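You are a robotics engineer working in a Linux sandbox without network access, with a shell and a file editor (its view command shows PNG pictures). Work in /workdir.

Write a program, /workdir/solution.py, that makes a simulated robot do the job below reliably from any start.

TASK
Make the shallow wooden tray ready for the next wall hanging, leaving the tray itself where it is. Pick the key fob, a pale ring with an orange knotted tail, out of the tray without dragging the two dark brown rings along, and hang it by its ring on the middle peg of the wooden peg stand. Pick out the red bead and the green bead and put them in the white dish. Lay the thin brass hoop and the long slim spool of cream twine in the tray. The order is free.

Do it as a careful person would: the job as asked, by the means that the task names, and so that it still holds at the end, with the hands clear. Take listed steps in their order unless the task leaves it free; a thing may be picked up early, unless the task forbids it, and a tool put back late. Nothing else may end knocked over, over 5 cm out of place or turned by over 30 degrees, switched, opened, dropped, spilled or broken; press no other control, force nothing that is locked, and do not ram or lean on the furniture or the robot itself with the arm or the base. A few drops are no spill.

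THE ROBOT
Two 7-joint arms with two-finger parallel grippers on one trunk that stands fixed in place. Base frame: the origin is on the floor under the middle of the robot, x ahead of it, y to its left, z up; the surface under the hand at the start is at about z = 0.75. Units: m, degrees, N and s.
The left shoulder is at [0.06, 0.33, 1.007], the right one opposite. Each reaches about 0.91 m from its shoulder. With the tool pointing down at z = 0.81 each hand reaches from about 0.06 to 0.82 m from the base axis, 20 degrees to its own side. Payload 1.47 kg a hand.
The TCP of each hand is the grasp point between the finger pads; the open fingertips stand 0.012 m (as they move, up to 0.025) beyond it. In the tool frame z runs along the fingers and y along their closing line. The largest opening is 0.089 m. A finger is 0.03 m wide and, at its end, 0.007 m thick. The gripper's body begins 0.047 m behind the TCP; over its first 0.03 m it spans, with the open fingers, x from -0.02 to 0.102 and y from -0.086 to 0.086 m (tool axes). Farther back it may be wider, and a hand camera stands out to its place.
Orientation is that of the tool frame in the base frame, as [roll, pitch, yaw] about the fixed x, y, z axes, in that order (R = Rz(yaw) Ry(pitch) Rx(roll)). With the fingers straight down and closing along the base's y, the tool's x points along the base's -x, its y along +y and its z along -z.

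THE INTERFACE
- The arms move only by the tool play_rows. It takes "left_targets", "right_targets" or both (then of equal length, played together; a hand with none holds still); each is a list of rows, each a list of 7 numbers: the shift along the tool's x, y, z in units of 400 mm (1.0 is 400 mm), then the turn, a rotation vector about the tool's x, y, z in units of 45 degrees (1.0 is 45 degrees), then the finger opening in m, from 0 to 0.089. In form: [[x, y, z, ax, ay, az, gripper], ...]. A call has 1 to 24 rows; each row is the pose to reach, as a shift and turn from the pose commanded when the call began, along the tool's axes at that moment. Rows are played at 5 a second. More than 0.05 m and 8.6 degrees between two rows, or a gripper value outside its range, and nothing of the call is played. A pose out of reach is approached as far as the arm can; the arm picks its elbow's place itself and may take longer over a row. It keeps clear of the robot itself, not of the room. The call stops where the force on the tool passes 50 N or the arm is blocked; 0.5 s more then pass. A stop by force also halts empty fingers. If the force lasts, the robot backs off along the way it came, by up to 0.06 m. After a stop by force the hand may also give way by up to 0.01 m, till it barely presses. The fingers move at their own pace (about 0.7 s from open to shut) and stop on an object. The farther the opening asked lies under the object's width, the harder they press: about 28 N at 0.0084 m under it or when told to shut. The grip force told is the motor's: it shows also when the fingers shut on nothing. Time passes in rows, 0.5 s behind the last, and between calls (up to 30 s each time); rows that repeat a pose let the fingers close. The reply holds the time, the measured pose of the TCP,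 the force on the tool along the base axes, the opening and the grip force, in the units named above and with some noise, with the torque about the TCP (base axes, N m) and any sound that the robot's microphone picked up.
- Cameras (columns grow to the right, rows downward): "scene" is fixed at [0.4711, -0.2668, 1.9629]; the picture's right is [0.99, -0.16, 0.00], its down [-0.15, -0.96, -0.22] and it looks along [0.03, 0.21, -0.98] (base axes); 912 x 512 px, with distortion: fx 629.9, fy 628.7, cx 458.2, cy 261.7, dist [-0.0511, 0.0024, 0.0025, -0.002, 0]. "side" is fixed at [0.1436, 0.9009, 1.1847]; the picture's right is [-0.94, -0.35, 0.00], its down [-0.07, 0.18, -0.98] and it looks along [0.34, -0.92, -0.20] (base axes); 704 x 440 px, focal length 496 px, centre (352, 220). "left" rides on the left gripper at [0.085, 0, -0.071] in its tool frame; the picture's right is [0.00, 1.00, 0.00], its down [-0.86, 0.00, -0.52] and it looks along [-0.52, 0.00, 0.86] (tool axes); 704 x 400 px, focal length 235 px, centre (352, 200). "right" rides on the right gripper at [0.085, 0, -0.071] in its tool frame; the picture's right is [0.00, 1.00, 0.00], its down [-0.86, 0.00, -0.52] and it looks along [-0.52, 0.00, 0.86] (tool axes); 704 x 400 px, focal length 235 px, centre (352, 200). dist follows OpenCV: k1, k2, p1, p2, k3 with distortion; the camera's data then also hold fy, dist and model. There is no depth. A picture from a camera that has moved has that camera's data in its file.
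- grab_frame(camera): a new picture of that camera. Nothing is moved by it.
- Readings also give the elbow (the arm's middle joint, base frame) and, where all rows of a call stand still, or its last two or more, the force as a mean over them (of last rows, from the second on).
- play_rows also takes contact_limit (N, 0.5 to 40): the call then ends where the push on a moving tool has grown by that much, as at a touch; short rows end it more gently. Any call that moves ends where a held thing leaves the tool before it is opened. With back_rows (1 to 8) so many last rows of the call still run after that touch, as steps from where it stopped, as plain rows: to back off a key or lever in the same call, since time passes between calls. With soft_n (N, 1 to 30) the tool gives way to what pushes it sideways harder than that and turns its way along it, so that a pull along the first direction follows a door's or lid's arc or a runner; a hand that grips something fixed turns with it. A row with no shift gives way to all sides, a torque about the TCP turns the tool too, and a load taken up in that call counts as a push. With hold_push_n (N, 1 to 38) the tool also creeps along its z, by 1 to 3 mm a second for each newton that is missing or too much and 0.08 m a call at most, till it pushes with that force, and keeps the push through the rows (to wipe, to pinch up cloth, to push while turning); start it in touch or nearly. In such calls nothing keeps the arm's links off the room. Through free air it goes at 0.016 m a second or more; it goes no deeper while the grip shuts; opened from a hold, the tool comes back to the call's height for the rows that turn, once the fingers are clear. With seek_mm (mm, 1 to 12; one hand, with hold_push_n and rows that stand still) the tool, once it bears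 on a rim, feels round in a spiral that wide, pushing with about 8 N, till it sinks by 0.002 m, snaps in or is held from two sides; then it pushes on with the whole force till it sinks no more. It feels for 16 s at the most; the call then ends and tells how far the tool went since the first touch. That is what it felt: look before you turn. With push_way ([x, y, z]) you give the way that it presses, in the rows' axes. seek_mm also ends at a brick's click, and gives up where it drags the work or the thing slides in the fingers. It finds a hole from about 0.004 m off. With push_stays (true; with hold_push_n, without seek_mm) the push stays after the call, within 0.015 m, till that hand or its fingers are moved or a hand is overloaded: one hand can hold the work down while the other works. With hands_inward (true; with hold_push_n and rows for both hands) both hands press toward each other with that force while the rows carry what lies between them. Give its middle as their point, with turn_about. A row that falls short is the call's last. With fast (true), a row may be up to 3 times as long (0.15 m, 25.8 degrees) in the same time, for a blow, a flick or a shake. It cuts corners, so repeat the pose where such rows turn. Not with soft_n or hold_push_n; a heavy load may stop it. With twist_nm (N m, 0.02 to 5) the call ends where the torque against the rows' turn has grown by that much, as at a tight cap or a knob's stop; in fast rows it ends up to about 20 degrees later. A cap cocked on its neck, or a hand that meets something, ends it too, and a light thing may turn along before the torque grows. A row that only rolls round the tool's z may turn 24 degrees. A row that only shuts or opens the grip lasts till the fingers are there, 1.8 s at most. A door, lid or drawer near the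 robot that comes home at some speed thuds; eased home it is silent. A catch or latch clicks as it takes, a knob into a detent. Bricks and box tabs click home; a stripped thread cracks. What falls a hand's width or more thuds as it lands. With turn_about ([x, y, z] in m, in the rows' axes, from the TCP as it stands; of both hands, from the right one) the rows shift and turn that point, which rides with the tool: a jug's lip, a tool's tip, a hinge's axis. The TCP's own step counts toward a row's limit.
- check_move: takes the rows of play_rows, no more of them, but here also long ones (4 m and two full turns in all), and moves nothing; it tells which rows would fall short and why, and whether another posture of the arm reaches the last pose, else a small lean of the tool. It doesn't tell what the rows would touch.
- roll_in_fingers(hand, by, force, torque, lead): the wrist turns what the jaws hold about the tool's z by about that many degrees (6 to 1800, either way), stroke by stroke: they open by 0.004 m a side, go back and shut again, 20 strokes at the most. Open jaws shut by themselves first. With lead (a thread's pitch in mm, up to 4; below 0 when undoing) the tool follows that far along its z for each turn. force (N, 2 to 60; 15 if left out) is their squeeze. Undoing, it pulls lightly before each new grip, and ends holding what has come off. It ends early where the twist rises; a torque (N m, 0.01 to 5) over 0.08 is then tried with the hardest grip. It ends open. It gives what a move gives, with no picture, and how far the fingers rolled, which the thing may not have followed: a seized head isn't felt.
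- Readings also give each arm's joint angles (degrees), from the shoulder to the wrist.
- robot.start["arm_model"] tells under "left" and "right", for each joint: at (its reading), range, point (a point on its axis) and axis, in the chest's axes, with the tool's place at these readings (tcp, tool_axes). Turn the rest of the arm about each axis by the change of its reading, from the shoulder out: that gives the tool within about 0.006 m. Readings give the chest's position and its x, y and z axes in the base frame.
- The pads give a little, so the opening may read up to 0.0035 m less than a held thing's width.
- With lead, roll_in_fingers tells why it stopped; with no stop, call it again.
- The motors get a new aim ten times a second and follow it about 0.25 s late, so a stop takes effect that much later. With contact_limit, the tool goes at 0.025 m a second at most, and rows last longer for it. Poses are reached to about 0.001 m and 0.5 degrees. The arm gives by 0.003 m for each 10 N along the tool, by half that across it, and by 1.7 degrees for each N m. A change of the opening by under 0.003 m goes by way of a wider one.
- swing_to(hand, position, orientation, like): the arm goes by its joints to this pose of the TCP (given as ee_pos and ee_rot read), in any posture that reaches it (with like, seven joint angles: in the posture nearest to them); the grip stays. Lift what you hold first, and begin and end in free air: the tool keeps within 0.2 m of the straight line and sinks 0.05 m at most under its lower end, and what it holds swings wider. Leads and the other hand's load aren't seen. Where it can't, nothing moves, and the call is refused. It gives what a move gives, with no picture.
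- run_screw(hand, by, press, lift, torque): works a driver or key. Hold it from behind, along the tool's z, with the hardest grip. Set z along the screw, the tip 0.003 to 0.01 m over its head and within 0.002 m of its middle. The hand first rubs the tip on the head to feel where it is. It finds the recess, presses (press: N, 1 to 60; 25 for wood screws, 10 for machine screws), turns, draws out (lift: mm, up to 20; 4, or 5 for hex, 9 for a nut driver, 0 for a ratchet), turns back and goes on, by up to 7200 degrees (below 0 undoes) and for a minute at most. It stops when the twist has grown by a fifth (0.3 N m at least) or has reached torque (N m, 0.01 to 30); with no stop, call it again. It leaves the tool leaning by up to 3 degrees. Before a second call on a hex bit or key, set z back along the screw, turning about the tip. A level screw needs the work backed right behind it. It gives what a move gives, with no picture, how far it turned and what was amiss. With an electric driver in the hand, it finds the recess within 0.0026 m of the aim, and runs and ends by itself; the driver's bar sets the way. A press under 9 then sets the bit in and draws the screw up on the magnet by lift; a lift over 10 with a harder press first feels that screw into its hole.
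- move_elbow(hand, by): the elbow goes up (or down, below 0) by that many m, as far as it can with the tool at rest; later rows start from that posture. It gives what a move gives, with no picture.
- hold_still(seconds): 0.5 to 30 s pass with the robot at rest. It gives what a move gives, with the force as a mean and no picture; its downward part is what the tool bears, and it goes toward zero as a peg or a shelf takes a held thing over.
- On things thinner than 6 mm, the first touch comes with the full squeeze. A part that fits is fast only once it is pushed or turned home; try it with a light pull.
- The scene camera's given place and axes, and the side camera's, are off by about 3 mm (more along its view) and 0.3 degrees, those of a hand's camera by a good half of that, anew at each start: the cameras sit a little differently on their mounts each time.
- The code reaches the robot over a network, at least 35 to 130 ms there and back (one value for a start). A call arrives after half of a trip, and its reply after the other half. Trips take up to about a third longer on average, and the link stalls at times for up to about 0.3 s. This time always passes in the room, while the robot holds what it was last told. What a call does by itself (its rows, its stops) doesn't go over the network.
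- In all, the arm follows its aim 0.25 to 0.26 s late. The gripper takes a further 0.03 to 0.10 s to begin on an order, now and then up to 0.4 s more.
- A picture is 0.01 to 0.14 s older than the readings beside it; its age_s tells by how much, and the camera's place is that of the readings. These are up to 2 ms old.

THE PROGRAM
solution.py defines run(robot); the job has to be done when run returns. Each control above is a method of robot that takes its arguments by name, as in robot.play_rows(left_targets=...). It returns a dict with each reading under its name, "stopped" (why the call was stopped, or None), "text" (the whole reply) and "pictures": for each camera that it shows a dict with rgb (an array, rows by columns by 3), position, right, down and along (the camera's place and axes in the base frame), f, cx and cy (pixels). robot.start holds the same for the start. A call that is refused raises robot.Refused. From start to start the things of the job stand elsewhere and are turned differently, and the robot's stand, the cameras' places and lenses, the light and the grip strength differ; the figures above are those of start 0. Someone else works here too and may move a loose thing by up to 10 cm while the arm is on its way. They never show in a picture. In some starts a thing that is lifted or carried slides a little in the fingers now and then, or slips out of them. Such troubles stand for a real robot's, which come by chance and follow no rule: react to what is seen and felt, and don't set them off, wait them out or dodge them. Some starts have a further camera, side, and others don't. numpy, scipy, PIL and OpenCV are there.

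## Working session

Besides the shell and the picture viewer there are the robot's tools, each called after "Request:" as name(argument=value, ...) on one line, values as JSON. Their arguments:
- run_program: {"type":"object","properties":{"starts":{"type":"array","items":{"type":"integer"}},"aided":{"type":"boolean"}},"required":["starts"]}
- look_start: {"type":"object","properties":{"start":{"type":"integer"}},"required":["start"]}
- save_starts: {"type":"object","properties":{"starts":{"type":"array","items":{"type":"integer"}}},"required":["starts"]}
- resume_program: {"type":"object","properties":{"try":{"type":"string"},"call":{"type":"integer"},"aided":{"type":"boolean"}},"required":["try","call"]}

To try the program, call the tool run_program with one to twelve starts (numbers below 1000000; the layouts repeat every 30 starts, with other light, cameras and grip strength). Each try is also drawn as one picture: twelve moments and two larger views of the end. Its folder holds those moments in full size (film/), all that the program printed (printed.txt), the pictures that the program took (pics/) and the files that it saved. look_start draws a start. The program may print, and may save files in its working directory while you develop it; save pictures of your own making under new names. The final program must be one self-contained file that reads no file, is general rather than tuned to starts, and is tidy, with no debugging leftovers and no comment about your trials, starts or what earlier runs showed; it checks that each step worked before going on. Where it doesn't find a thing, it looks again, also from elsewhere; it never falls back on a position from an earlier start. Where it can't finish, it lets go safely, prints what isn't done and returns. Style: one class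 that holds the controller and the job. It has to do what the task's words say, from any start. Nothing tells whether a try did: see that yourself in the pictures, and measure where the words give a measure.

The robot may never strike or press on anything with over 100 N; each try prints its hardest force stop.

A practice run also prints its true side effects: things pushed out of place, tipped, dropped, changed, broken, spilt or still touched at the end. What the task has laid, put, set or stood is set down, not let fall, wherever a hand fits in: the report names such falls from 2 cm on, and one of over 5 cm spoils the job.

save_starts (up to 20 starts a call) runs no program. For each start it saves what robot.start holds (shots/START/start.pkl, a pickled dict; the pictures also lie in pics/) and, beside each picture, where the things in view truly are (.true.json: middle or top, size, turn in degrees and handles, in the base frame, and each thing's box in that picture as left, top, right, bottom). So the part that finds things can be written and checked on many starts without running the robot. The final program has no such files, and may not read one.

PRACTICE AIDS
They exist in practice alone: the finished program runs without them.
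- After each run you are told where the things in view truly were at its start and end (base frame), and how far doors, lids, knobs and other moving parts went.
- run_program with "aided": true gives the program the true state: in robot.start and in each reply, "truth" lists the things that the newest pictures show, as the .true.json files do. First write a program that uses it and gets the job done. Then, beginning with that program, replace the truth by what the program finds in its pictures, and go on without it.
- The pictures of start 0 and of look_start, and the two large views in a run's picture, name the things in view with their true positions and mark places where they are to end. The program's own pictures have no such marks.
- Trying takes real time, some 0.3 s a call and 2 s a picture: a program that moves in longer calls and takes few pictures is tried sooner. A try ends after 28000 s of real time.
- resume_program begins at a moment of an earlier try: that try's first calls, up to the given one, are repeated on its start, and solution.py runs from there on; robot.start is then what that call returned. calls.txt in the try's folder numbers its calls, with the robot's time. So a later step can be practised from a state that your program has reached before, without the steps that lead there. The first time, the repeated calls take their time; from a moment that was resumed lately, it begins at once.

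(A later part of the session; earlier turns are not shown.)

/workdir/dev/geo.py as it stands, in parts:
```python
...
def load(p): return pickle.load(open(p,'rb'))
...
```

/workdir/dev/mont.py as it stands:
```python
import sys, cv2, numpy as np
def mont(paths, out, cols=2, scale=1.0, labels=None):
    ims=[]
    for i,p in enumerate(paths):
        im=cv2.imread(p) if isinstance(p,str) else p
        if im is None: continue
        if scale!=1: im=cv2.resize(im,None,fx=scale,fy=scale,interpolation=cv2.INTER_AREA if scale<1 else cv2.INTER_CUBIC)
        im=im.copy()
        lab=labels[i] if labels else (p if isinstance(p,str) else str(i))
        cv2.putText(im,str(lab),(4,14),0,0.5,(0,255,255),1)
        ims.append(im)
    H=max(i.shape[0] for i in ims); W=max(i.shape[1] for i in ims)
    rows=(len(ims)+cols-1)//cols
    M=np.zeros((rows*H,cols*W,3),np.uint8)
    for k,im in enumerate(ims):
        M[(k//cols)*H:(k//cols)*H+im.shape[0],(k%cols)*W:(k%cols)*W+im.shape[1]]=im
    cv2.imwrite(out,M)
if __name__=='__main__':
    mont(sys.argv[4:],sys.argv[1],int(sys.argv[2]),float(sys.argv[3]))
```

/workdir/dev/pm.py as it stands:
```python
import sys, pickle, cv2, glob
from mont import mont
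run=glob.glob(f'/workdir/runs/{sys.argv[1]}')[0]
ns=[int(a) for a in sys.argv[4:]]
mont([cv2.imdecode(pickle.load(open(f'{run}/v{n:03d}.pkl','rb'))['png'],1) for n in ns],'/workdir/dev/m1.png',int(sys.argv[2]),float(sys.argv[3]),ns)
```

```bash
cd /workdir/dev; sed -n '166,260p' ../runs/017_start1/printed.txt | cut -c1-200; python3 pm.py 017_start1 2 1 24 25 26 27 36 37 38 39
```

```text
  t=222.1 r n=13 [0.38, -0.44, 1.1, -0.098, 15.0] e=[-0.4, 0.4, -0.2] w=0.0888 F=[-0.6, -0.7, -0.5] j=[-101, -23, 55, 106, -150, -78, 130]   
  t=225.1 l n=12 [0.662, 0.367, 0.865, 3.533, 24.9] e=[-0.0, -0.6, -0.8] w=0.0888 F=[-0.2, 0.1, 0.7] j=[-6, 20, 3, 120, -3, 16, 2]   
  pic 24 left
    find spool in 24 half 0.12: e=(0.1,-2.3) a=147/-124 s=0.88 | e=(-26.5,93.2) a=92/-124 s=0.50 0.6s
  t=227.3 l n=4 [0.633, 0.319, 0.866, -1.096, 25.0] e=[-1.5, 0.4, 1.5] w=0.0888 F=[-0.8, -0.9, 0.1] j=[-3, 15, 4, 127, -4, 14, 3]   
  pic 25 left
    find spool in 25 half 0.12: e=(-0.4,-3.8) a=149/-124 s=0.86 | e=(-23.0,97.6) a=90/-124 s=0.46 0.6s
  t=230.1 l n=7 [0.714, 0.316, 0.828, -30.675, 15.15] e=[1.1, -0.3, -0.6] w=0.0562 F=[-0.1, 0.1, 0.0] j=[-14, 37, 16, 95, -2, 36, -31]   
  pic 26 left
    find spool in 26 half 0.02: e=(-3.8,0.3) a=148/-124 s=0.83 0.3s
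  t=231.6 l n=2 [0.71, 0.32, 0.828, -31.63, 15.05] e=[-0.2, -0.5, -0.1] w=0.0562 F=[0.2, -0.4, 0.8] j=[-15, 36, 16, 95, -2, 37, -33]   
  t=233.4 l n=6 [0.71, 0.32, 0.801, -31.639, 14.975] e=[0.7, 0.7, -0.2] w=0.0562 F=[0.3, 0.4, 1.0] j=[-14, 39, 15, 96, -2, 34, -33] {'contact_limit': 2}  
  t=235.4 l n=7 [0.71, 0.32, 0.785, -31.644, 14.938] e=[-1.1, -0.1, -0.8] w=0.0562 F=[-0.6, -0.6, -0.4] j=[-14, 41, 15, 96, -3, 32, -33] {'contact_limit': 2}  
  t=237.0 l n=5 [0.71, 0.321, 0.784, -31.646, 14.919] e=[-0.5, 0.4, -0.4] w=0.0377 F=[0.6, 0.6, 0.0] j=[-14, 41, 15, 96, -3, 32, -33]   
  t=238.4 l n=4 [0.711, 0.32, 0.828, -31.629, 14.85] e=[0.8, -0.1, 1.0] w=0.0377 F=[0.4, -0.3, -1.0] j=[-14, 37, 16, 95, -2, 38, -33]   
  t=248.3 l n=17 [0.356, -0.034, 0.828, -51.641, 15.05] e=[0.0, -0.6, 0.0] w=0.0377 F=[-0.1, -0.6, -1.4] j=[17, 7, 33, 141, -10, 18, 6]   
  pic 27 left
    find tray in 27 half 0.12: e=(-1.6,-0.4) a=94/-86 s=0.52 | e=(-39.7,-43.2) a=5/-86 s=0.38 1.3s
  t=258.1 l n=4 [0.356, -0.034, 0.865, -51.631, 15.05] e=[-0.3, -1.4, 1.0] w=0.0377 F=[-0.5, 0.6, -0.2] j=[16, 0, 35, 140, -1, 24, 0]   
  pic 28 left
    find tray in 28 half 0.12: e=(-1.6,-2.0) a=94/-86 s=0.51 | e=(167.8,-26.6) a=90/-86 s=0.36 1.2s
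  t=265.5 l n=6 [0.356, -0.033, 0.99, -51.627, 15.05] e=[0.8, 0.7, -0.7] w=0.0377 F=[-1.1, -0.4, -0.7] j=[17, -14, 32, 130, 10, 47, -9]   
  pic 29 left
    find tray in 29 half 0.12: e=(-38.3,-11.3) a=122/-86 s=0.39 1.1s
  t=270.6 l n=16 [0.71, 0.321, 0.827, -31.717, 15.0] e=[-0.7, 0.9, -1.8] w=0.0377 F=[0.3, -0.3, 0.3] j=[-9, 36, 9, 96, 5, 37, -38]   
  t=272.7 l n=7 [0.709, 0.321, 0.793, -31.721, 15.0] e=[-0.8, -0.0, -0.6] w=0.0377 F=[0.3, 0.2, -0.5] j=[-9, 39, 9, 96, 5, 33, -38] {'contact_limit': 2}  
  t=274.2 l n=7 [0.71, 0.321, 0.788, -31.852, 15.0] e=[0.1, -0.1, 10.6] w=0.0377 F=[-0.9, -0.8, 1.8] j=[-9, 40, 9, 96, 5, 32, -38] {'contact_limit': 2} stopped in row 5 (left hand): the force on the t
  t=275.8 l n=5 [0.71, 0.321, 0.787, -31.789, 15.0] e=[0.0, 0.4, -0.7] w=0.0499 F=[0.5, -0.7, -0.2] j=[-9, 40, 9, 96, 5, 32, -38]   
  t=277.4 l n=5 [0.71, 0.32, 0.828, -31.452, 15.1] e=[-0.0, -0.9, 0.5] w=0.0499 F=[0.8, 0.6, 0.2] j=[-8, 35, 9, 96, 5, 36, -37]   
  t=280.9 l n=14 [0.38, 0.439, 1.101, 0.063, 14.95] e=[-0.1, -1.5, 1.3] w=0.0499 F=[-0.4, -0.7, 0.9] j=[-20, -39, -2, 133, 5, 72, -22]   
  t=284.3 r n=14 [0.309, -0.056, 0.866, 47.785, 25.1] e=[1.1, 0.3, 2.1] w=0.0888 F=[0.7, 0.1, 0.7] j=[-50, -41, 73, 148, -102, -48, 101]   
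   TRUTH pic 30 twine spool [0.36, -0.037, 0.975] -> [0.716, 0.325, 0.772] yaw 65.0 tilt 92
  pic 30 right
    find tray in 30 half 0.12: e=(0.5,-1.5) a=94/-86 s=0.69 | e=(-12.8,-78.7) a=90/-86 s=0.37 1.5s
    rings ['e=(-0.3,-6.1) a=-0/-86 s=0.84', 'e=(0.0,-5.8) a=1/-86 s=0.84']
spool: the tray was not where it had been seen.
  t=287.6 r n=5 [0.309, -0.056, 0.867, 47.785, 25.15] e=[0.5, 0.1, 1.0] w=0.0888 F=[-0.3, 0.3, 0.0] j=[-50, -41, 73, 148, -102, -48, 101]   
  t=288.6 r n=2 [0.309, -0.056, 0.866, 47.785, 25.175] e=[-0.4, 0.9, -0.1] w=0.0888 F=[-0.2, 0.2, -0.5] j=[-50, -41, 73, 148, -102, -48, 101]   
  t=292.1 r n=14 [0.38, -0.439, 1.1, -0.026, 15.1] e=[0.6, 2.4, 0.5] w=0.0888 F=[-1.0, -0.7, -0.4] j=[-99, -23, 54, 106, -150, -78, 130]   
  t=295.1 l n=12 [0.629, 0.323, 0.864, -0.772, 25.0] e=[-0.5, 1.6, -2.5] w=0.0886 F=[-0.3, -0.9, 0.1] j=[-10, 15, 10, 128, -9, 13, 7]   
  pic 31 left
    find spool in 31 half 0.12: e=(1.9,-6.0) a=152/65 s=0.84 | e=(-26.8,96.2) a=114/65 s=0.49 0.6s
  t=297.8 l n=6 [0.719, 0.319, 0.828, -27.913, 14.9] e=[1.7, -0.5, -0.8] w=0.0558 F=[0.2, -0.5, 0.1] j=[-17, 39, 20, 93, -8, 38, -25]   
  pic 32 left
    find spool in 32 half 0.02: e=(-9.9,3.6) a=148/65 s=0.84 0.3s
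  t=299.3 l n=2 [0.706, 0.328, 0.828, -31.895, 14.95] e=[0.3, -0.3, -0.2] w=0.0558 F=[-0.2, -0.7, -0.4] j=[-20, 37, 21, 96, -7, 36, -30]   
  t=301.1 l n=6 [0.706, 0.328, 0.802, -31.886, 15.025] e=[-1.4, -0.1, 1.1] w=0.0558 F=[0.1, 0.0, -0.1] j=[-21, 40, 22, 97, -9, 34, -30] {'contact_limit': 2}  
  t=303.2 l n=7 [0.706, 0.328, 0.785, -31.882, 15.113] e=[0.1, -0.7, 0.2] w=0.0558 F=[0.7, 0.6, 0.2] j=[-20, 41, 22, 97, -9, 32, -30] {'contact_limit': 2}  
  t=304.9 l n=5 [0.705, 0.328, 0.785, -31.902, 15.106] e=[-1.1, -0.5, 0.5] w=0.0401 F=[-0.2, -0.4, 0.5] j=[-20, 41, 21, 98, -10, 31, -29]   
  t=306.3 l n=4 [0.706, 0.329, 0.828, -31.859, 14.9] e=[-0.5, 0.8, -0.2] w=0.0401 F=[0.5, 0.1, -1.1] j=[-21, 37, 23, 96, -8, 37, -30]   
  t=313.9 l n=17 [0.639, 0.259, 0.826, -35.452, 15.2] e=[285.9, 293.6, -1.7] w=0.0398 F=[0.0, -0.3, -0.7] j=[-20, 27, 26, 114, -6, 29, -28]  stopped in row 5 (left hand): the held thing left the tool;
spool: it slipped out of the fingers.
  t=315.5 l n=5 [0.64, 0.26, 0.827, -35.513, 15.1] e=[2.3, 2.0, 1.1] w=0.0519 F=[0.0, 0.3, 0.6] j=[-20, 27, 26, 113, -7, 29, -28]   
  t=316.5 l n=2 [0.641, 0.261, 0.828, -35.544, 15.05] e=[1.0, 1.0, 0.5] w=0.0519 F=[0.6, 0.6, 0.1] j=[-20, 27, 26, 114, -7, 30, -28]   
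  t=318.5 l n=7 [0.559, 0.269, 0.866, -7.051, 25.0] e=[-1.0, 0.9, 1.3] w=0.0888 F=[0.8, 0.8, -0.4] j=[-15, 4, 21, 142, -5, 10, 3]   
   TRUTH pic 33 twine spool [0.716, 0.325, 0.772] -> [0.661, 0.263, 0.774] yaw 72.0 tilt 87
  pic 33 left
    find spool in 33 half 0.12: e=(-6.0,-1.3) a=170/72 s=0.92 | e=(18.4,92.0) a=96/72 s=0.53 0.6s
  t=321.1 l n=5 [0.656, 0.262, 0.827, -9.864, 15.1] e=[1.2, 1.2, -1.0] w=0.056 F=[-0.4, 0.4, -0.1] j=[-10, 27, 16, 112, -13, 28, 5]   
  pic 34 left
    find spool in 34 half 0.02: e=(0.9,0.5) a=169/72 s=0.99 0.2s
  t=322.5 l n=2 [0.662, 0.264, 0.828, -10.451, 14.95] e=[0.6, 0.2, 0.1] w=0.056 F=[0.0, -0.3, -0.1] j=[-10, 28, 17, 110, -13, 29, 4]   
  t=324.3 l n=6 [0.662, 0.263, 0.801, -10.412, 15.025] e=[-0.1, -0.7, 0.6] w=0.056 F=[-0.3, -0.6, 0.1] j=[-9, 31, 15, 110, -14, 25, 6] {'contact_limit': 2}  
  t=326.3 l n=7 [0.662, 0.263, 0.785, -10.393, 15.063] e=[-0.0, -0.2, 0.5] w=0.056 F=[0.3, -0.6, 0.5] j=[-8, 33, 14, 111, -15, 23, 6] {'contact_limit': 2}  
  t=332.8 l n=5 [0.662, 0.263, 0.785, -10.32, 15.181] e=[0.2, 0.1, 0.0] w=0.0395 F=[-0.1, 1.2, 1.6] j=[-8, 33, 14, 111, -15, 23, 6]   
  t=334.3 l n=4 [0.662, 0.263, 0.828, -10.649, 14.85] e=[0.3, -0.7, -0.4] w=0.0395 F=[-0.3, 0.7, 0.0] j=[-10, 28, 17, 110, -13, 29, 4]   
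  t=341.6 l n=14 [0.639, 0.244, 0.825, -7.076, 14.601] e=[274.1, 277.1, -2.8] w=0.0395 F=[-2.0, 0.5, -0.7] j=[-6, 25, 15, 115, -13, 27, 10]  stopped in row 3 (left hand): the held thing left the tool;
spool: it slipped out of the fingers.
  t=343.2 l n=5 [0.64, 0.243, 0.826, -7.238, 14.651] e=[2.1, -1.6, 1.4] w=0.0515 F=[0.3, -0.6, 0.4] j=[-5, 25, 14, 114, -14, 27, 11]   
  t=344.3 l n=2 [0.641, 0.243, 0.828, -7.319, 14.825] e=[1.0, -0.5, 0.9] w=0.0515 F=[0.0, -0.1, 0.9] j=[-6, 25, 15, 115, -13, 27, 11]   
  t=345.9 l n=5 [0.56, 0.255, 0.865, -8.507, 25.1] e=[0.0, -0.2, -0.3] w=0.0883 F=[-0.3, -0.4, -0.5] j=[-11, 5, 19, 141, -6, 9, 4]   
   TRUTH pic 35 twine spool [0.661, 0.263, 0.774] -> [0.638, 0.235, 0.774] yaw 83.0 tilt 91
  pic 35 left
    find spool in 35 half 0.12: e=(0.7,-4.7) a=-3/83 s=0.96 | e=(59.5,120.4) a=109/83 s=0.48 0.4s
  t=348.1 l n=5 [0.639, 0.229, 0.828, -2.991, 15.05] e=[0.8, -2.0, 0.0] w=0.0554 F=[0.3, 0.5, 0.0] j=[-3, 25, 13, 114, -16, 27, 19]   
  pic 36 left
    find spool in 36 half 0.02: e=(-5.2,0.1) a=175/83 s=1.06 0.3s
  t=349.5 l n=2 [0.633, 0.235, 0.828, -5.257, 15.05] e=[1.1, -0.9, -0.2] w=0.0554 F=[0.2, 0.3, 1.0] j=[-4, 24, 14, 116, -15, 26, 16]   
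  t=351.4 l n=6 [0.633, 0.236, 0.802, -5.253, 15.075] e=[-0.1, 1.8, 1.6] w=0.0554 F=[-0.2, 0.7, -0.3] j=[-4, 27, 13, 117, -17, 23, 16] {'contact_limit': 2}  
  t=353.4 l n=7 [0.633, 0.236, 0.785, -5.289, 14.888] e=[-0.3, 0.3, -0.1] w=0.0554 F=[-1.1, 0.3, 0.1] j=[-3, 29, 12, 116, -17, 21, 17] {'contact_limit': 2}  
  t=357.0 l n=5 [0.634, 0.237, 0.786, -5.332, 14.794] e=[0.9, 1.9, 2.7] w=0.0369 F=[-0.2, 2.8, 3.5] j=[-3, 29, 12, 116, -17, 22, 17]   
  t=358.6 l n=4 [0.632, 0.235, 0.828, -5.246, 15.2] e=[-1.1, -0.6, 0.4] w=0.0369 F=[-0.2, 0.5, -0.1] j=[-5, 23, 14, 117, -14, 26, 15]   
  t=365.2 l n=13 [0.365, -0.037, 0.827, 46.79, 15.05] e=[-0.4, -1.1, -2.6] w=0.0369 F=[0.0, 0.2, -0.9] j=[42, 16, 14, 122, -25, 49, 120]   
  pic 37 left
    find tray in 37 half 0.12: e=(0.6,-1.4) a=94/-86 s=0.52 | e=(37.4,41.0) a=4/-86 s=0.26 0.9s
  t=371.6 l n=4 [0.366, -0.037, 0.864, 46.832, 15.0] e=[1.1, -0.3, -1.5] w=0.0369 F=[-0.4, -0.4, -0.3] j=[41, 12, 15, 121, -22, 53, 117]   
  pic 38 left
    find tray in 38 half 0.12: e=(1.9,-2.6) a=94/-86 s=0.58 | e=(-36.2,33.3) a=-1/-86 s=0.31 1.3s
    rings ['e=(-0.1,-5.1) a=0/-86 s=0.76', 'e=(1.6,-4.1) a=1/-86 s=0.82']
    find spool in 38 half 0.03: e=(7.2,13.3) a=37/138 s=0.40 0.3s
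  t=377.0 l n=11 [0.634, 0.235, 0.828, -5.335, 15.0] e=[1.8, -1.1, -0.5] w=0.0369 F=[-0.1, -0.7, -0.2] j=[-2, 24, 12, 116, -12, 26, 13]   
  t=379.8 l n=7 [0.633, 0.235, 0.793, -5.355, 14.95] e=[-0.9, 1.3, -0.1] w=0.0369 F=[-0.2, 0.6, -0.5] j=[-1, 28, 10, 117, -14, 22, 15] {'contact_limit': 2}  
  t=381.3 l n=7 [0.634, 0.236, 0.788, -5.374, 14.9] e=[0.3, 0.5, 10.9] w=0.0369 F=[-0.9, -0.4, 0.5] j=[-1, 28, 10, 116, -15, 21, 15] {'contact_limit': 2} stopped in row 4 (left hand): the force on the
  t=382.9 l n=5 [0.633, 0.235, 0.788, -5.374, 14.95] e=[-0.1, -1.0, -0.3] w=0.0499 F=[-0.6, -0.4, -0.4] j=[0, 28, 10, 116, -15, 21, 15]   
  t=384.6 l n=5 [0.632, 0.234, 0.828, -5.32, 15.0] e=[-0.8, -1.3, -0.2] w=0.0499 F=[0.3, 0.0, -0.7] j=[-2, 23, 12, 116, -12, 26, 14]   
```

View /workdir/dev/m1.png

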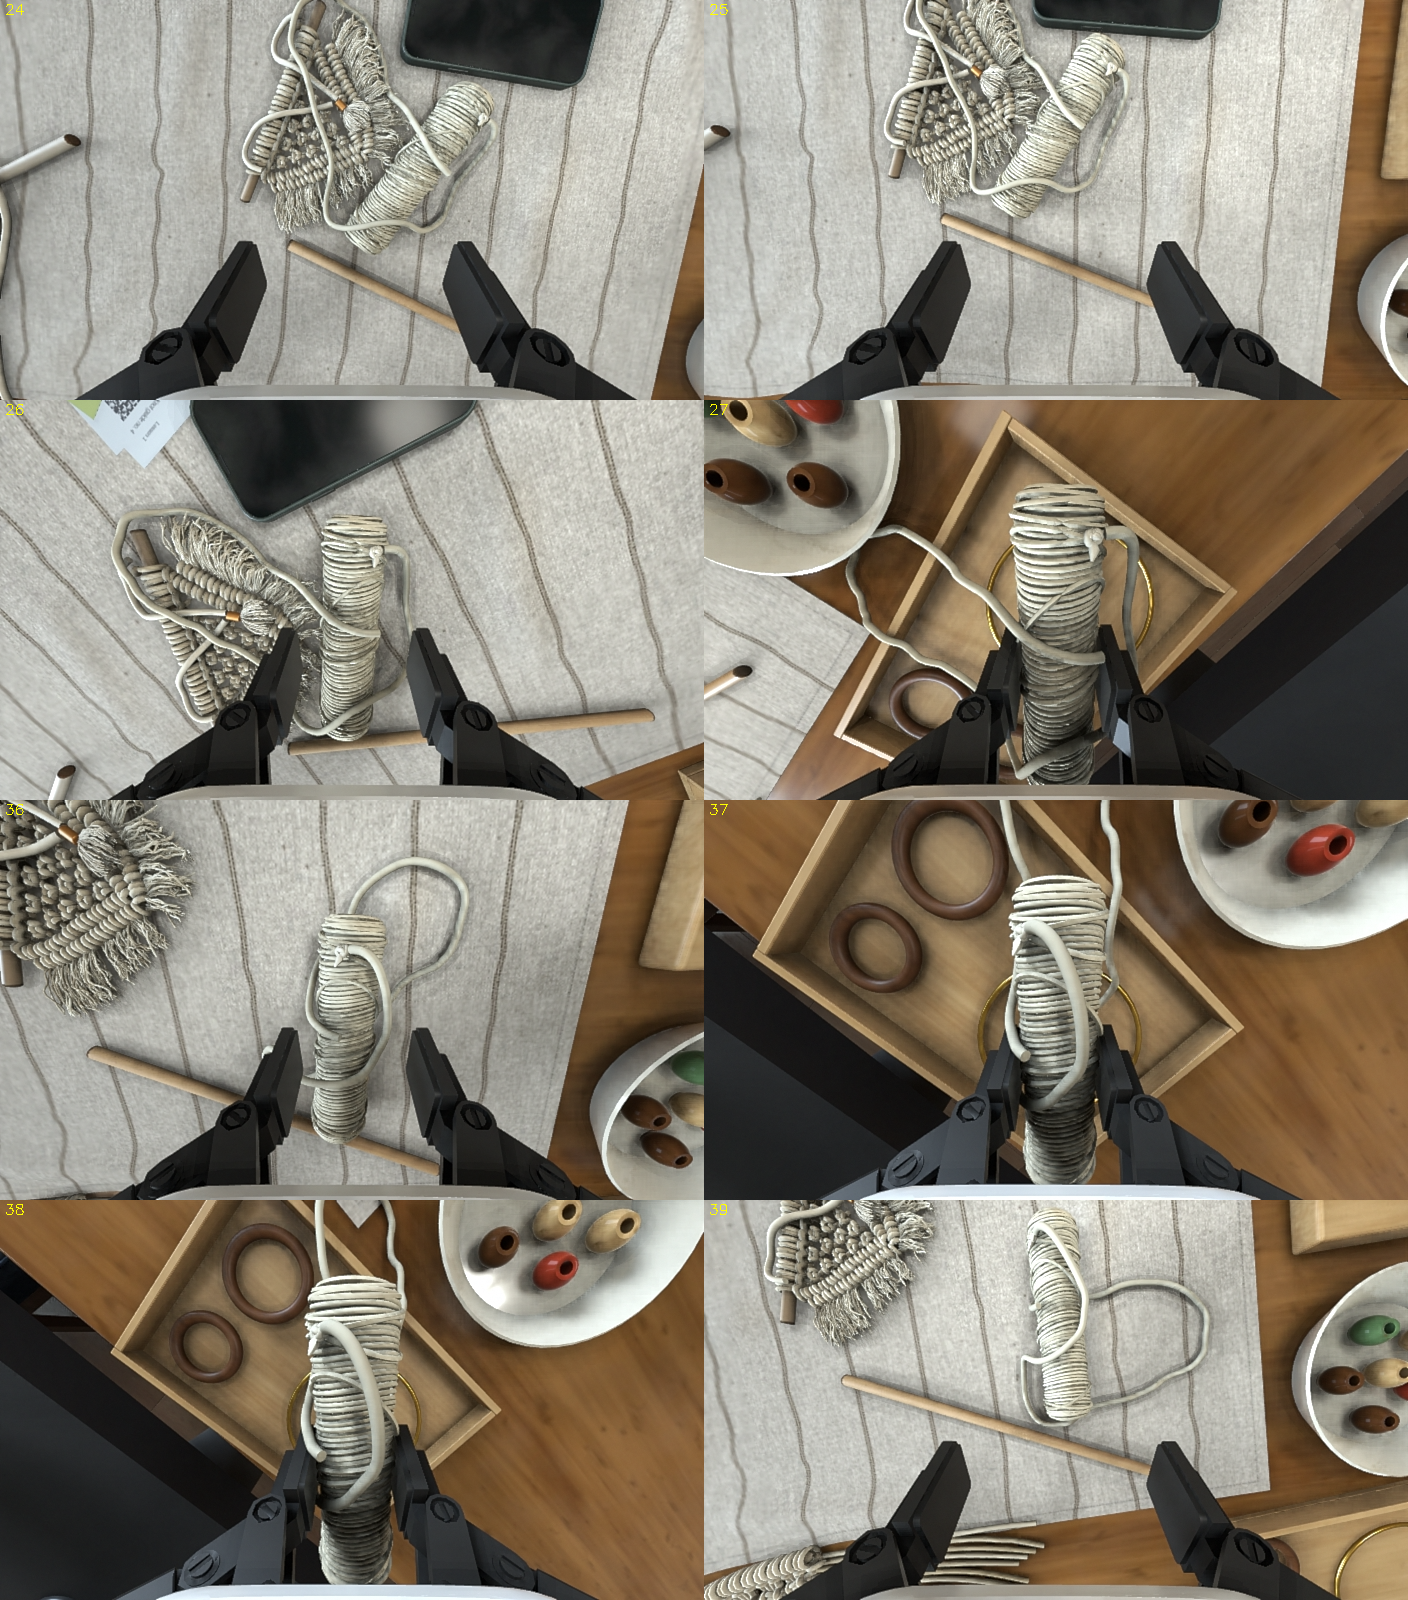

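```bash
cd /workdir/dev; python3 pm.py 017_start1 2 1 28 29 31 32 33 34; ls ../runs/017_start1 ../runs/017_start1/film | grep -v pkl; python3 - <<'EOF'
import pickle
d=pickle.load(open('../runs/017_start1/v029.pkl','rb'))
for t in d['truth']: print(t)
EOF
```

```text
../runs/017_start1:
calls.txt
film
film.png
pics
printed.txt
solution.py

../runs/017_start1/film:
00_0s.png
01_47s.png
02_75s.png
03_92s.png
04_121s.png
05_153s.png
06_197s.png
07_248s.png
08_314s.png
09_372s.png
10_458s.png
11_564s.png
{'name': 'knotted key fob', 'centre': [0.733, -0.131, 1.079], 'size': [0.063, 0.142, 0.014], 'yaw': -88.0, 'tilt': 90, 'foot_top_z': [1.006, 1.152]}
{'name': 'middle peg', 'top': [0.725, -0.13, 1.138], 'size': [0.01, 0.066], 'yaw': -90.0}
{'name': 'wooden bead', 'centre': [0.543, -0.058, 0.766], 'size': [0.024, 0.024, 0.022], 'yaw': -67.0, 'tilt': 0, 'foot_top_z': [0.755, 0.776]}
{'name': 'bead dish', 'centre': [0.56, -0.03, 0.767], 'size': [0.168, 0.164, 0.033], 'yaw': 90.0, 'tilt': 0, 'foot_top_z': [0.75, 0.783]}
{'name': 'wooden bead', 'centre': [0.597, -0.019, 0.766], 'size': [0.024, 0.024, 0.022], 'yaw': -57.0, 'tilt': 0, 'foot_top_z': [0.755, 0.776]}
{'name': 'brass hoop', 'centre': [0.356, -0.048, 0.758], 'size': [0.124, 0.124, 0.006], 'yaw': -93.0, 'tilt': 0, 'foot_top_z': [0.755, 0.761]}
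{'name': 'ring tray', 'top': [0.362, 0.004, 0.755], 'size': [0.23, 0.15], 'yaw': -86.0}
{'name': 'twine spool', 'centre': [0.36, -0.037, 0.975], 'size': [0.038, 0.038, 0.151], 'yaw': -145.0, 'tilt': 90, 'foot_top_z': [0.955, 0.996]}
{'name': 'ring tray', 'centre': [0.362, 0.004, 0.763], 'size': [0.25, 0.17, 0.026], 'yaw': -86.0, 'tilt': 0, 'foot_top_z': [0.75, 0.776]}
{'name': 'small wooden ring', 'centre': [0.316, 0.081, 0.761], 'size': [0.063, 0.063, 0.014], 'yaw': -86.0, 'tilt': 0, 'foot_top_z': [0.754, 0.768]}
{'name': 'large wooden ring', 'centre': [0.391, 0.082, 0.761], 'size': [0.073, 0.073, 0.014], 'yaw': -86.0, 'tilt': 0, 'foot_top_z': [0.754, 0.768]}
{'name': 'plaited cord', 'centre': [0.383, -0.025, 0.937], 'corners': [[0.321, -0.055, 0.968], [0.379, -0.097, 0.99], [0.452, -0.017, 0.851], [0.339, 0.033, 0.959]], 'top_z': 0.997}
{'name': 'wooden bead', 'centre': [0.522, -0.018, 0.766], 'size': [0.024, 0.024, 0.022], 'yaw': 90.0, 'tilt': 0, 'foot_top_z': [0.755, 0.776]}
{'name': 'wooden bead', 'centre': [0.56, -0.03, 0.766], 'size': [0.024, 0.024, 0.022], 'yaw': 90.0, 'tilt': 0, 'foot_top_z': [0.755, 0.776]}
{'name': 'wooden bead', 'centre': [0.56, 0.01, 0.766], 'size': [0.024, 0.024, 0.022], 'yaw': 90.0, 'tilt': 0, 'foot_top_z': [0.755, 0.776]}
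{'name': 'wooden bead', 'centre': [0.584, -0.062, 0.766], 'size': [0.024, 0.024, 0.022], 'yaw': 90.0, 'tilt': 0, 'foot_top_z': [0.755, 0.776]}
```

View /workdir/dev/m1.png

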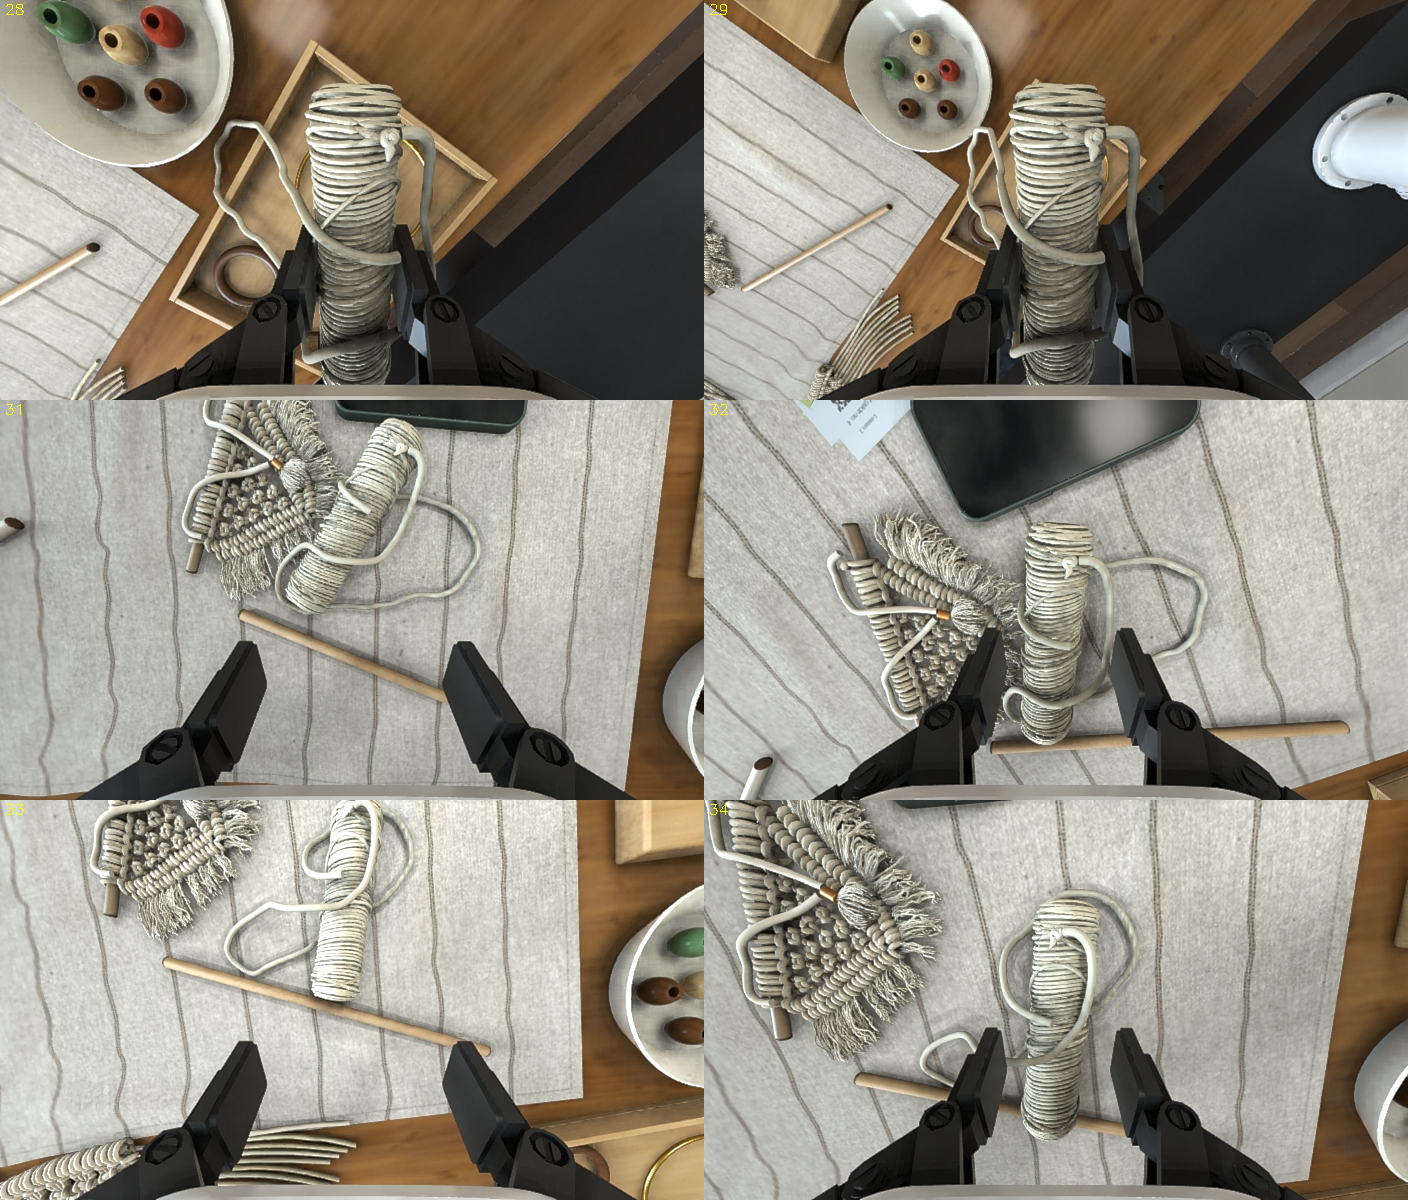

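```bash
cd /workdir/dev; for s in 1 2; do echo start $s; sed -n '/^== spool/,$p' ../runs/017_start$s/printed.txt | grep -E "n=5 .*0\.78[3-9].*w=0.0[34][0-9]|^spool|half 0.02|find tray|half 0.03" | grep -v "w=0.049" | cut -c1-130; done
```

```text
start 1
    find spool in 26 half 0.02: e=(-3.8,0.3) a=148/-124 s=0.83 0.3s
  t=237.0 l n=5 [0.71, 0.321, 0.784, -31.646, 14.919] e=[-0.5, 0.4, -0.4] w=0.0377 F=[0.6, 0.6, 0.0] j=[-14, 41, 15, 96, -3, 32, -
    find tray in 27 half 0.12: e=(-1.6,-0.4) a=94/-86 s=0.52 | e=(-39.7,-43.2) a=5/-86 s=0.38 1.3s
    find tray in 28 half 0.12: e=(-1.6,-2.0) a=94/-86 s=0.51 | e=(167.8,-26.6) a=90/-86 s=0.36 1.2s
    find tray in 29 half 0.12: e=(-38.3,-11.3) a=122/-86 s=0.39 1.1s
    find tray in 30 half 0.12: e=(0.5,-1.5) a=94/-86 s=0.69 | e=(-12.8,-78.7) a=90/-86 s=0.37 1.5s
spool: the tray was not where it had been seen.
    find spool in 32 half 0.02: e=(-9.9,3.6) a=148/65 s=0.84 0.3s
  t=304.9 l n=5 [0.705, 0.328, 0.785, -31.902, 15.106] e=[-1.1, -0.5, 0.5] w=0.0401 F=[-0.2, -0.4, 0.5] j=[-20, 41, 21, 98, -10, 3
spool: it slipped out of the fingers.
    find spool in 34 half 0.02: e=(0.9,0.5) a=169/72 s=0.99 0.2s
  t=332.8 l n=5 [0.662, 0.263, 0.785, -10.32, 15.181] e=[0.2, 0.1, 0.0] w=0.0395 F=[-0.1, 1.2, 1.6] j=[-8, 33, 14, 111, -15, 23, 6
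spool: it slipped out of the fingers.
    find spool in 36 half 0.02: e=(-5.2,0.1) a=175/83 s=1.06 0.3s
  t=357.0 l n=5 [0.634, 0.237, 0.786, -5.332, 14.794] e=[0.9, 1.9, 2.7] w=0.0369 F=[-0.2, 2.8, 3.5] j=[-3, 29, 12, 116, -17, 22, 1
    find tray in 37 half 0.12: e=(0.6,-1.4) a=94/-86 s=0.52 | e=(37.4,41.0) a=4/-86 s=0.26 0.9s
    find tray in 38 half 0.12: e=(1.9,-2.6) a=94/-86 s=0.58 | e=(-36.2,33.3) a=-1/-86 s=0.31 1.3s
    find spool in 38 half 0.03: e=(7.2,13.3) a=37/138 s=0.40 0.3s
spool: it did not lie level in the fingers.
    find spool in 40 half 0.02: e=(-2.8,0.8) a=-2/88 s=0.98 0.3s
  t=398.8 l n=5 [0.638, 0.235, 0.785, -2.359, 14.956] e=[0.4, -0.5, 0.3] w=0.0397 F=[0.2, 0.2, 0.9] j=[0, 29, 10, 115, -16, 21, 19
spool: it slipped out of the fingers.
    find spool in 42 half 0.02: e=(-4.9,-2.1) a=-3/87 s=0.94 0.4s
  t=414.1 l n=5 [0.637, 0.239, 0.785, -3.481, 14.925] e=[-0.6, -0.0, -0.1] w=0.0371 F=[-0.2, -0.6, -0.7] j=[0, 29, 9, 116, -16, 21
    find tray in 43 half 0.12: e=(0.7,-1.8) a=94/-86 s=0.55 | e=(-37.3,25.2) a=171/-86 s=0.31 2.1s
    find tray in 44 half 0.12: e=(0.8,-2.0) a=94/-86 s=0.62 | e=(-38.9,33.8) a=-1/-86 s=0.36 1.5s
    find spool in 44 half 0.03:  0.3s
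spool: it did not lie level in the fingers.
    find spool in 46 half 0.02: e=(-4.3,-1.3) a=176/83 s=0.97 0.5s
  t=462.3 l n=5 [0.635, 0.228, 0.786, -4.117, 14.963] e=[0.7, 0.4, 1.0] w=0.0382 F=[1.0, -0.6, 1.1] j=[4, 29, 6, 116, -12, 21, 15]
    find tray in 47 half 0.12: e=(0.7,-1.5) a=94/-86 s=0.55 | e=(38.1,42.5) a=5/-86 s=0.31 1.3s
    find tray in 48 half 0.12: e=(0.9,-2.1) a=94/-86 s=0.62 | e=(-38.7,33.6) a=-2/-86 s=0.37 1.5s
    find spool in 48 half 0.03:  0.3s
spool: it did not lie level in the fingers.
    find spool in 50 half 0.02: e=(-3.9,-3.7) a=173/83 s=1.00 0.3s
  t=508.6 l n=5 [0.629, 0.216, 0.785, -6.719, 15.131] e=[0.5, -0.6, -0.1] w=0.0376 F=[-0.9, 1.6, 2.4] j=[7, 28, 5, 117, -9, 20, 12
    find tray in 51 half 0.12: e=(0.6,-1.5) a=95/-86 s=0.53 | e=(-35.8,24.5) a=170/-86 s=0.30 1.4s
    find tray in 52 half 0.12: e=(1.3,-3.0) a=94/-86 s=0.61 | e=(-38.6,35.1) a=1/-86 s=0.35 1.7s
    find spool in 52 half 0.03:  0.3s
spool: it did not lie level in the fingers.
    find tray in 54 half 0.1: e=(-0.1,-0.0) a=94/-86 s=0.70 | e=(43.8,-35.8) a=4/-86 s=0.50 0.9s
start 2
    find spool in 24 half 0.02: e=(18.5,-14.0) a=151/-124 s=0.81 | e=(-6.1,1.1) a=148/-124 s=0.81 0.3s
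  t=228.0 l n=5 [0.733, 0.306, 0.786, -29.542, 14.95] e=[1.8, 0.0, 2.5] w=0.0396 F=[2.6, 0.6, 4.2] j=[18, 46, -23, 87, 36, 40, -52
    find tray in 25 half 0.12: e=(-1.9,0.8) a=90/-90 s=0.56 | e=(-40.8,-39.7) a=1/-90 s=0.44 1.3s
    find spool in 25 half 0.03:  0.3s
spool: it did not lie level in the fingers.
    find spool in 27 half 0.02: e=(-5.8,0.6) a=152/-126 s=0.85 | e=(19.9,-13.9) a=154/-126 s=0.81 0.3s
  t=263.0 l n=5 [0.702, 0.306, 0.786, -27.882, 15.0] e=[0.6, -0.1, 0.7] w=0.0369 F=[-0.3, 0.8, 0.0] j=[21, 41, -24, 97, 38, 36, -5
    find tray in 28 half 0.12: e=(-2.6,-0.4) a=90/-90 s=0.58 | e=(-40.9,-39.9) a=2/-90 s=0.39 1.4s
    find spool in 28 half 0.03:  0.3s
spool: it did not lie level in the fingers.
    find spool in 30 half 0.02: e=(-7.9,7.1) a=131/50 s=0.81 0.3s
  t=299.1 l n=5 [0.68, 0.306, 0.786, -49.36, 14.962] e=[0.5, -0.0, 1.2] w=0.0386 F=[-0.5, -0.7, 0.7] j=[16, 38, -19, 99, 37, 40, -
spool: it slipped out of the fingers.
    find spool in 32 half 0.02: e=(-2.7,2.1) a=123/40 s=0.87 0.2s
  t=322.6 l n=5 [0.496, 0.165, 0.785, -56.727, 14.906] e=[0.5, 0.2, 0.0] w=0.0368 F=[1.7, 0.4, -0.3] j=[44, 15, -23, 137, 41, 21, 
    find tray in 33 half 0.12: e=(-2.2,0.2) a=90/-89 s=0.52 | e=(-40.9,-40.4) a=2/-89 s=0.39 0.9s
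    find tray in 34 half 0.12: e=(-2.5,-1.2) a=90/-89 s=0.51 | e=(-42.1,-41.6) a=1/-89 s=0.42 1.0s
    find tray in 35 half 0.12: e=(-0.8,-2.6) a=92/-89 s=0.43 1.1s
    find tray in 36 half 0.12: e=(-0.3,-0.7) a=91/-89 s=0.75 | e=(-2.7,-77.6) a=88/-89 s=0.44 1.4s
spool: the tray was not where it had been seen.
    find tray in 37 half 0.1: e=(-2.3,-5.4) a=91/-89 s=0.74 | e=(-40.9,-47.6) a=2/-89 s=0.49 1.7s
    find spool in 38 half 0.02: e=(-1.0,-1.4) a=126/44 s=0.87 0.3s
  t=385.3 l n=5 [0.495, 0.158, 0.785, -53.864, 15.206] e=[-0.2, 0.9, 0.6] w=0.0368 F=[-0.3, 0.9, 0.1] j=[54, 16, -31, 137, 46, 22,
    find tray in 39 half 0.12: e=(-2.0,0.8) a=92/-88 s=0.49 | e=(-39.2,-40.9) a=3/-88 s=0.42 1.6s
    find tray in 40 half 0.12: e=(-1.9,0.4) a=92/-88 s=0.54 | e=(-40.9,-41.4) a=3/-88 s=0.52 1.4s
    find tray in 41 half 0.12: e=(-2.5,-2.1) a=92/-88 s=0.52 1.3s
    find tray in 42 half 0.12: e=(-0.5,-0.9) a=92/-88 s=0.76 | e=(-4.2,-76.5) a=88/-88 s=0.46 1.4s
spool: the tray was not where it had been seen.
    find tray in 43 half 0.1: e=(-1.6,-5.2) a=92/-88 s=0.74 | e=(-39.3,-47.9) a=3/-88 s=0.49 1.0s
    find spool in 44 half 0.02: e=(-2.6,1.0) a=128/48 s=0.87 0.2s
  t=451.4 l n=5 [0.489, 0.158, 0.786, -52.358, 15.131] e=[-0.3, 0.0, 0.6] w=0.037 F=[0.3, -1.0, 0.1] j=[64, 17, -41, 138, 51, 23, 
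    find tray in 45 half 0.12: e=(-2.2,0.7) a=92/-87 s=0.53 1.3s
    find tray in 46 half 0.12: e=(-1.9,-0.9) a=92/-87 s=0.52 1.3s
    find tray in 47 half 0.12:  1.1s
    find tray in 48 half 0.12: e=(-0.5,-1.3) a=92/-87 s=0.75 | e=(-2.6,-76.2) a=89/-87 s=0.45 1.2s
spool: the tray was not where it had been seen.
    find tray in 49 half 0.1: e=(-2.3,-5.8) a=93/-87 s=0.75 | e=(-39.4,-48.8) a=4/-87 s=0.49 1.1s
    find spool in 50 half 0.02: e=(-3.0,2.0) a=130/48 s=0.85 0.3s
  t=517.4 l n=5 [0.487, 0.159, 0.785, -49.96, 15.0] e=[0.2, -0.3, 0.4] w=0.037 F=[-0.7, -0.5, 0.1] j=[72, 20, -49, 138, 56, 25, -7
    find tray in 51 half 0.12: e=(-2.5,0.2) a=93/-87 s=0.57 | e=(-39.7,-42.5) a=5/-87 s=0.37 1.4s
    find spool in 51 half 0.03:  0.3s
spool: it did not lie level in the fingers.
    find spool in 53 half 0.02: e=(-3.9,2.7) a=131/68 s=0.85 0.3s
  t=552.0 l n=5 [0.484, 0.159, 0.784, -49.236, 14.813] e=[0.1, -0.3, -0.2] w=0.0374 F=[0.2, 0.5, 0.4] j=[71, 18, -47, 139, 54, 23,
    find tray in 54 half 0.12: e=(-1.3,-0.2) a=94/-86 s=0.54 | e=(-37.8,-44.5) a=6/-86 s=0.36 1.5s
    find tray in 55 half 0.12: e=(-1.3,-2.8) a=94/-86 s=0.54 1.4s
    find tray in 56 half 0.12:  2.1s
    find tray in 57 half 0.12: e=(0.4,-1.5) a=94/-86 s=0.76 | e=(1.1,-78.2) a=91/-86 s=0.45 0.8s
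spool: the tray was not where it had been seen.
    find tray in 58 half 0.1: e=(-1.2,-5.8) a=94/-86 s=0.75 | e=(-37.1,-50.1) a=5/-86 s=0.50 0.8s
    find tray in 59 half 0.1: e=(0.2,0.8) a=94/-86 s=0.77 | e=(1.1,-87.4) a=89/-86 s=0.42 0.9s
```

```bash
cd /workdir/runs; grep -h -B1 -A2 "left the tool" 017_start*/printed.txt | cut -c1-250; grep -h "left the tool" 01[1-6]*/printed.txt 00*/printed.txt 010*/printed.txt| cut -c1-250 | head -12; grep -n "left the tool" 017_start1/calls.txt | head -3; tail -5 017_start1/calls.txt | cut -c1-300
```

```text
  t=306.3 l n=4 [0.706, 0.329, 0.828, -31.859, 14.9] e=[-0.5, 0.8, -0.2] w=0.0401 F=[0.5, 0.1, -1.1] j=[-21, 37, 23, 96, -8, 37, -30]   
  t=313.9 l n=17 [0.639, 0.259, 0.826, -35.452, 15.2] e=[285.9, 293.6, -1.7] w=0.0398 F=[0.0, -0.3, -0.7] j=[-20, 27, 26, 114, -6, 29, -28]  stopped in row 5 (left hand): the held thing left the tool; the commanded pose is now the  
spool: it slipped out of the fingers.
  t=315.5 l n=5 [0.64, 0.26, 0.827, -35.513, 15.1] e=[2.3, 2.0, 1.1] w=0.0519 F=[0.0, 0.3, 0.6] j=[-20, 27, 26, 113, -7, 29, -28]   
--
  t=334.3 l n=4 [0.662, 0.263, 0.828, -10.649, 14.85] e=[0.3, -0.7, -0.4] w=0.0395 F=[-0.3, 0.7, 0.0] j=[-10, 28, 17, 110, -13, 29, 4]   
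  t=341.6 l n=14 [0.639, 0.244, 0.825, -7.076, 14.601] e=[274.1, 277.1, -2.8] w=0.0395 F=[-2.0, 0.5, -0.7] j=[-6, 25, 15, 115, -13, 27, 10]  stopped in row 3 (left hand): the held thing left the tool; the commanded pose is now the  
spool: it slipped out of the fingers.
  t=343.2 l n=5 [0.64, 0.243, 0.826, -7.238, 14.651] e=[2.1, -1.6, 1.4] w=0.0515 F=[0.3, -0.6, 0.4] j=[-5, 25, 14, 114, -14, 27, 11]   
--
  t=398.8 l n=5 [0.638, 0.235, 0.785, -2.359, 14.956] e=[0.4, -0.5, 0.3] w=0.0397 F=[0.2, 0.2, 0.9] j=[0, 29, 10, 115, -16, 21, 19]   
  t=399.9 l n=4 [0.638, 0.236, 0.798, -2.504, 15.1] e=[-0.1, -0.1, -29.9] w=0.0397 F=[0.3, 0.8, 0.6] j=[-1, 28, 10, 116, -15, 23, 18]  stopped in row 3 (left hand): the held thing left the tool; the commanded pose is now the  
spool: it slipped out of the fingers.
  t=401.5 l n=5 [0.638, 0.236, 0.797, -2.515, 15.2] e=[-0.7, -0.3, -1.7] w=0.0514 F=[0.3, 0.0, -0.1] j=[0, 28, 10, 116, -16, 22, 19]   
--
  t=168.5 r n=4 [0.328, -0.28, 0.818, 0.742, -0.05] e=[-1.7, -0.7, 0.1] w=0.0072 F=[-0.9, 0.0, 1.3] j=[-96, -34, 89, 143, -132, -49, 136]   
  t=173.0 r n=14 [0.337, -0.064, 0.815, 0.902, -0.2] e=[-10.8, -175.8, -2.7] w=0.0 F=[-0.5, 0.8, -0.1] j=[-82, -53, 102, 118, -120, -65, 169]  stopped in row 8 (right hand): the held thing left the tool; the commanded pose is now the 
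hoop: it slipped out of the fingers.
  t=174.6 r n=5 [0.338, -0.065, 0.815, 0.801, -0.1] e=[1.3, -2.0, 0.3] w=0.0118 F=[-0.2, 0.0, 0.2] j=[-83, -53, 102, 119, -120, -64, 168]   
--
  t=300.5 l n=4 [0.68, 0.307, 0.828, -49.042, 14.95] e=[-0.5, 1.4, -0.4] w=0.0386 F=[-0.7, -0.8, -0.6] j=[18, 34, -22, 99, 35, 44, -73]   
  t=308.7 l n=14 [0.482, 0.166, 0.828, -49.204, 15.0] e=[133.1, 95.8, -0.1] w=0.0386 F=[-1.3, -1.2, -0.4] j=[40, 5, -19, 142, 24, 22, -50]  stopped in row 9 (left hand): the held thing left the tool; the commanded pose is now the  
spool: it slipped out of the fingers.
  t=310.3 l n=5 [0.484, 0.166, 0.828, -49.086, 15.15] e=[2.6, 1.5, -0.2] w=0.0507 F=[-0.2, -0.2, 0.1] j=[40, 4, -20, 142, 23, 21, -49]   
   SLIP in leg 0 [ 0.4182 -0.3872  0.7848] stopped in row 4 (right hand): the held thing left the tool;
   SLIP in leg 0 [ 0.4261 -0.3893  0.7897] stopped in row 4 (right hand): the held thing left the tool;
   SLIP in leg 1 [ 0.4208 -0.4457  0.7896] stopped in row 16 (right hand): the held thing left the tool
   SLIP in leg 2 [ 0.4214 -0.2991  0.79  ] stopped in row 20 (right hand): the held thing left the tool
   SLIP in leg 0 [ 0.4196 -0.3221  0.7893] stopped in row 11 (right hand): the held thing left the tool
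   SLIP in leg 1 [ 0.4212 -0.4433  0.7908] stopped in row 16 (right hand): the held thing left the tool
   SLIP in leg 0 [ 0.3293 -0.3976  0.7861] stopped in row 4 (right hand): the held thing left the tool;
   SLIP in leg 9 [ 0.4207 -0.3343  0.7894] stopped in row 6 (right hand): the held thing left the tool;
RuntimeError: stopped in row 3 (right hand): the held thing left the tool; the commanded pose is now the measured one
press 15 shut 0 tilt 0 z 0.775 14.9 0.7753 14.1 w 0.0041 26.1    SLIP in leg -1 stopped in row 4 (right hand): the held thing left the tool;
RuntimeError: stopped in row 4 (right hand): the held thing left the tool; the commanded pose is now the measured one
RuntimeError: stopped in row 3 (right hand): the held thing left the tool; the commanded pose is now the measured one
250 558.5 s play_rows
251 558.6 s grab_frame
252 560.1 s play_rows
253 560.2 s grab_frame
254 563.5 s play_rows
```

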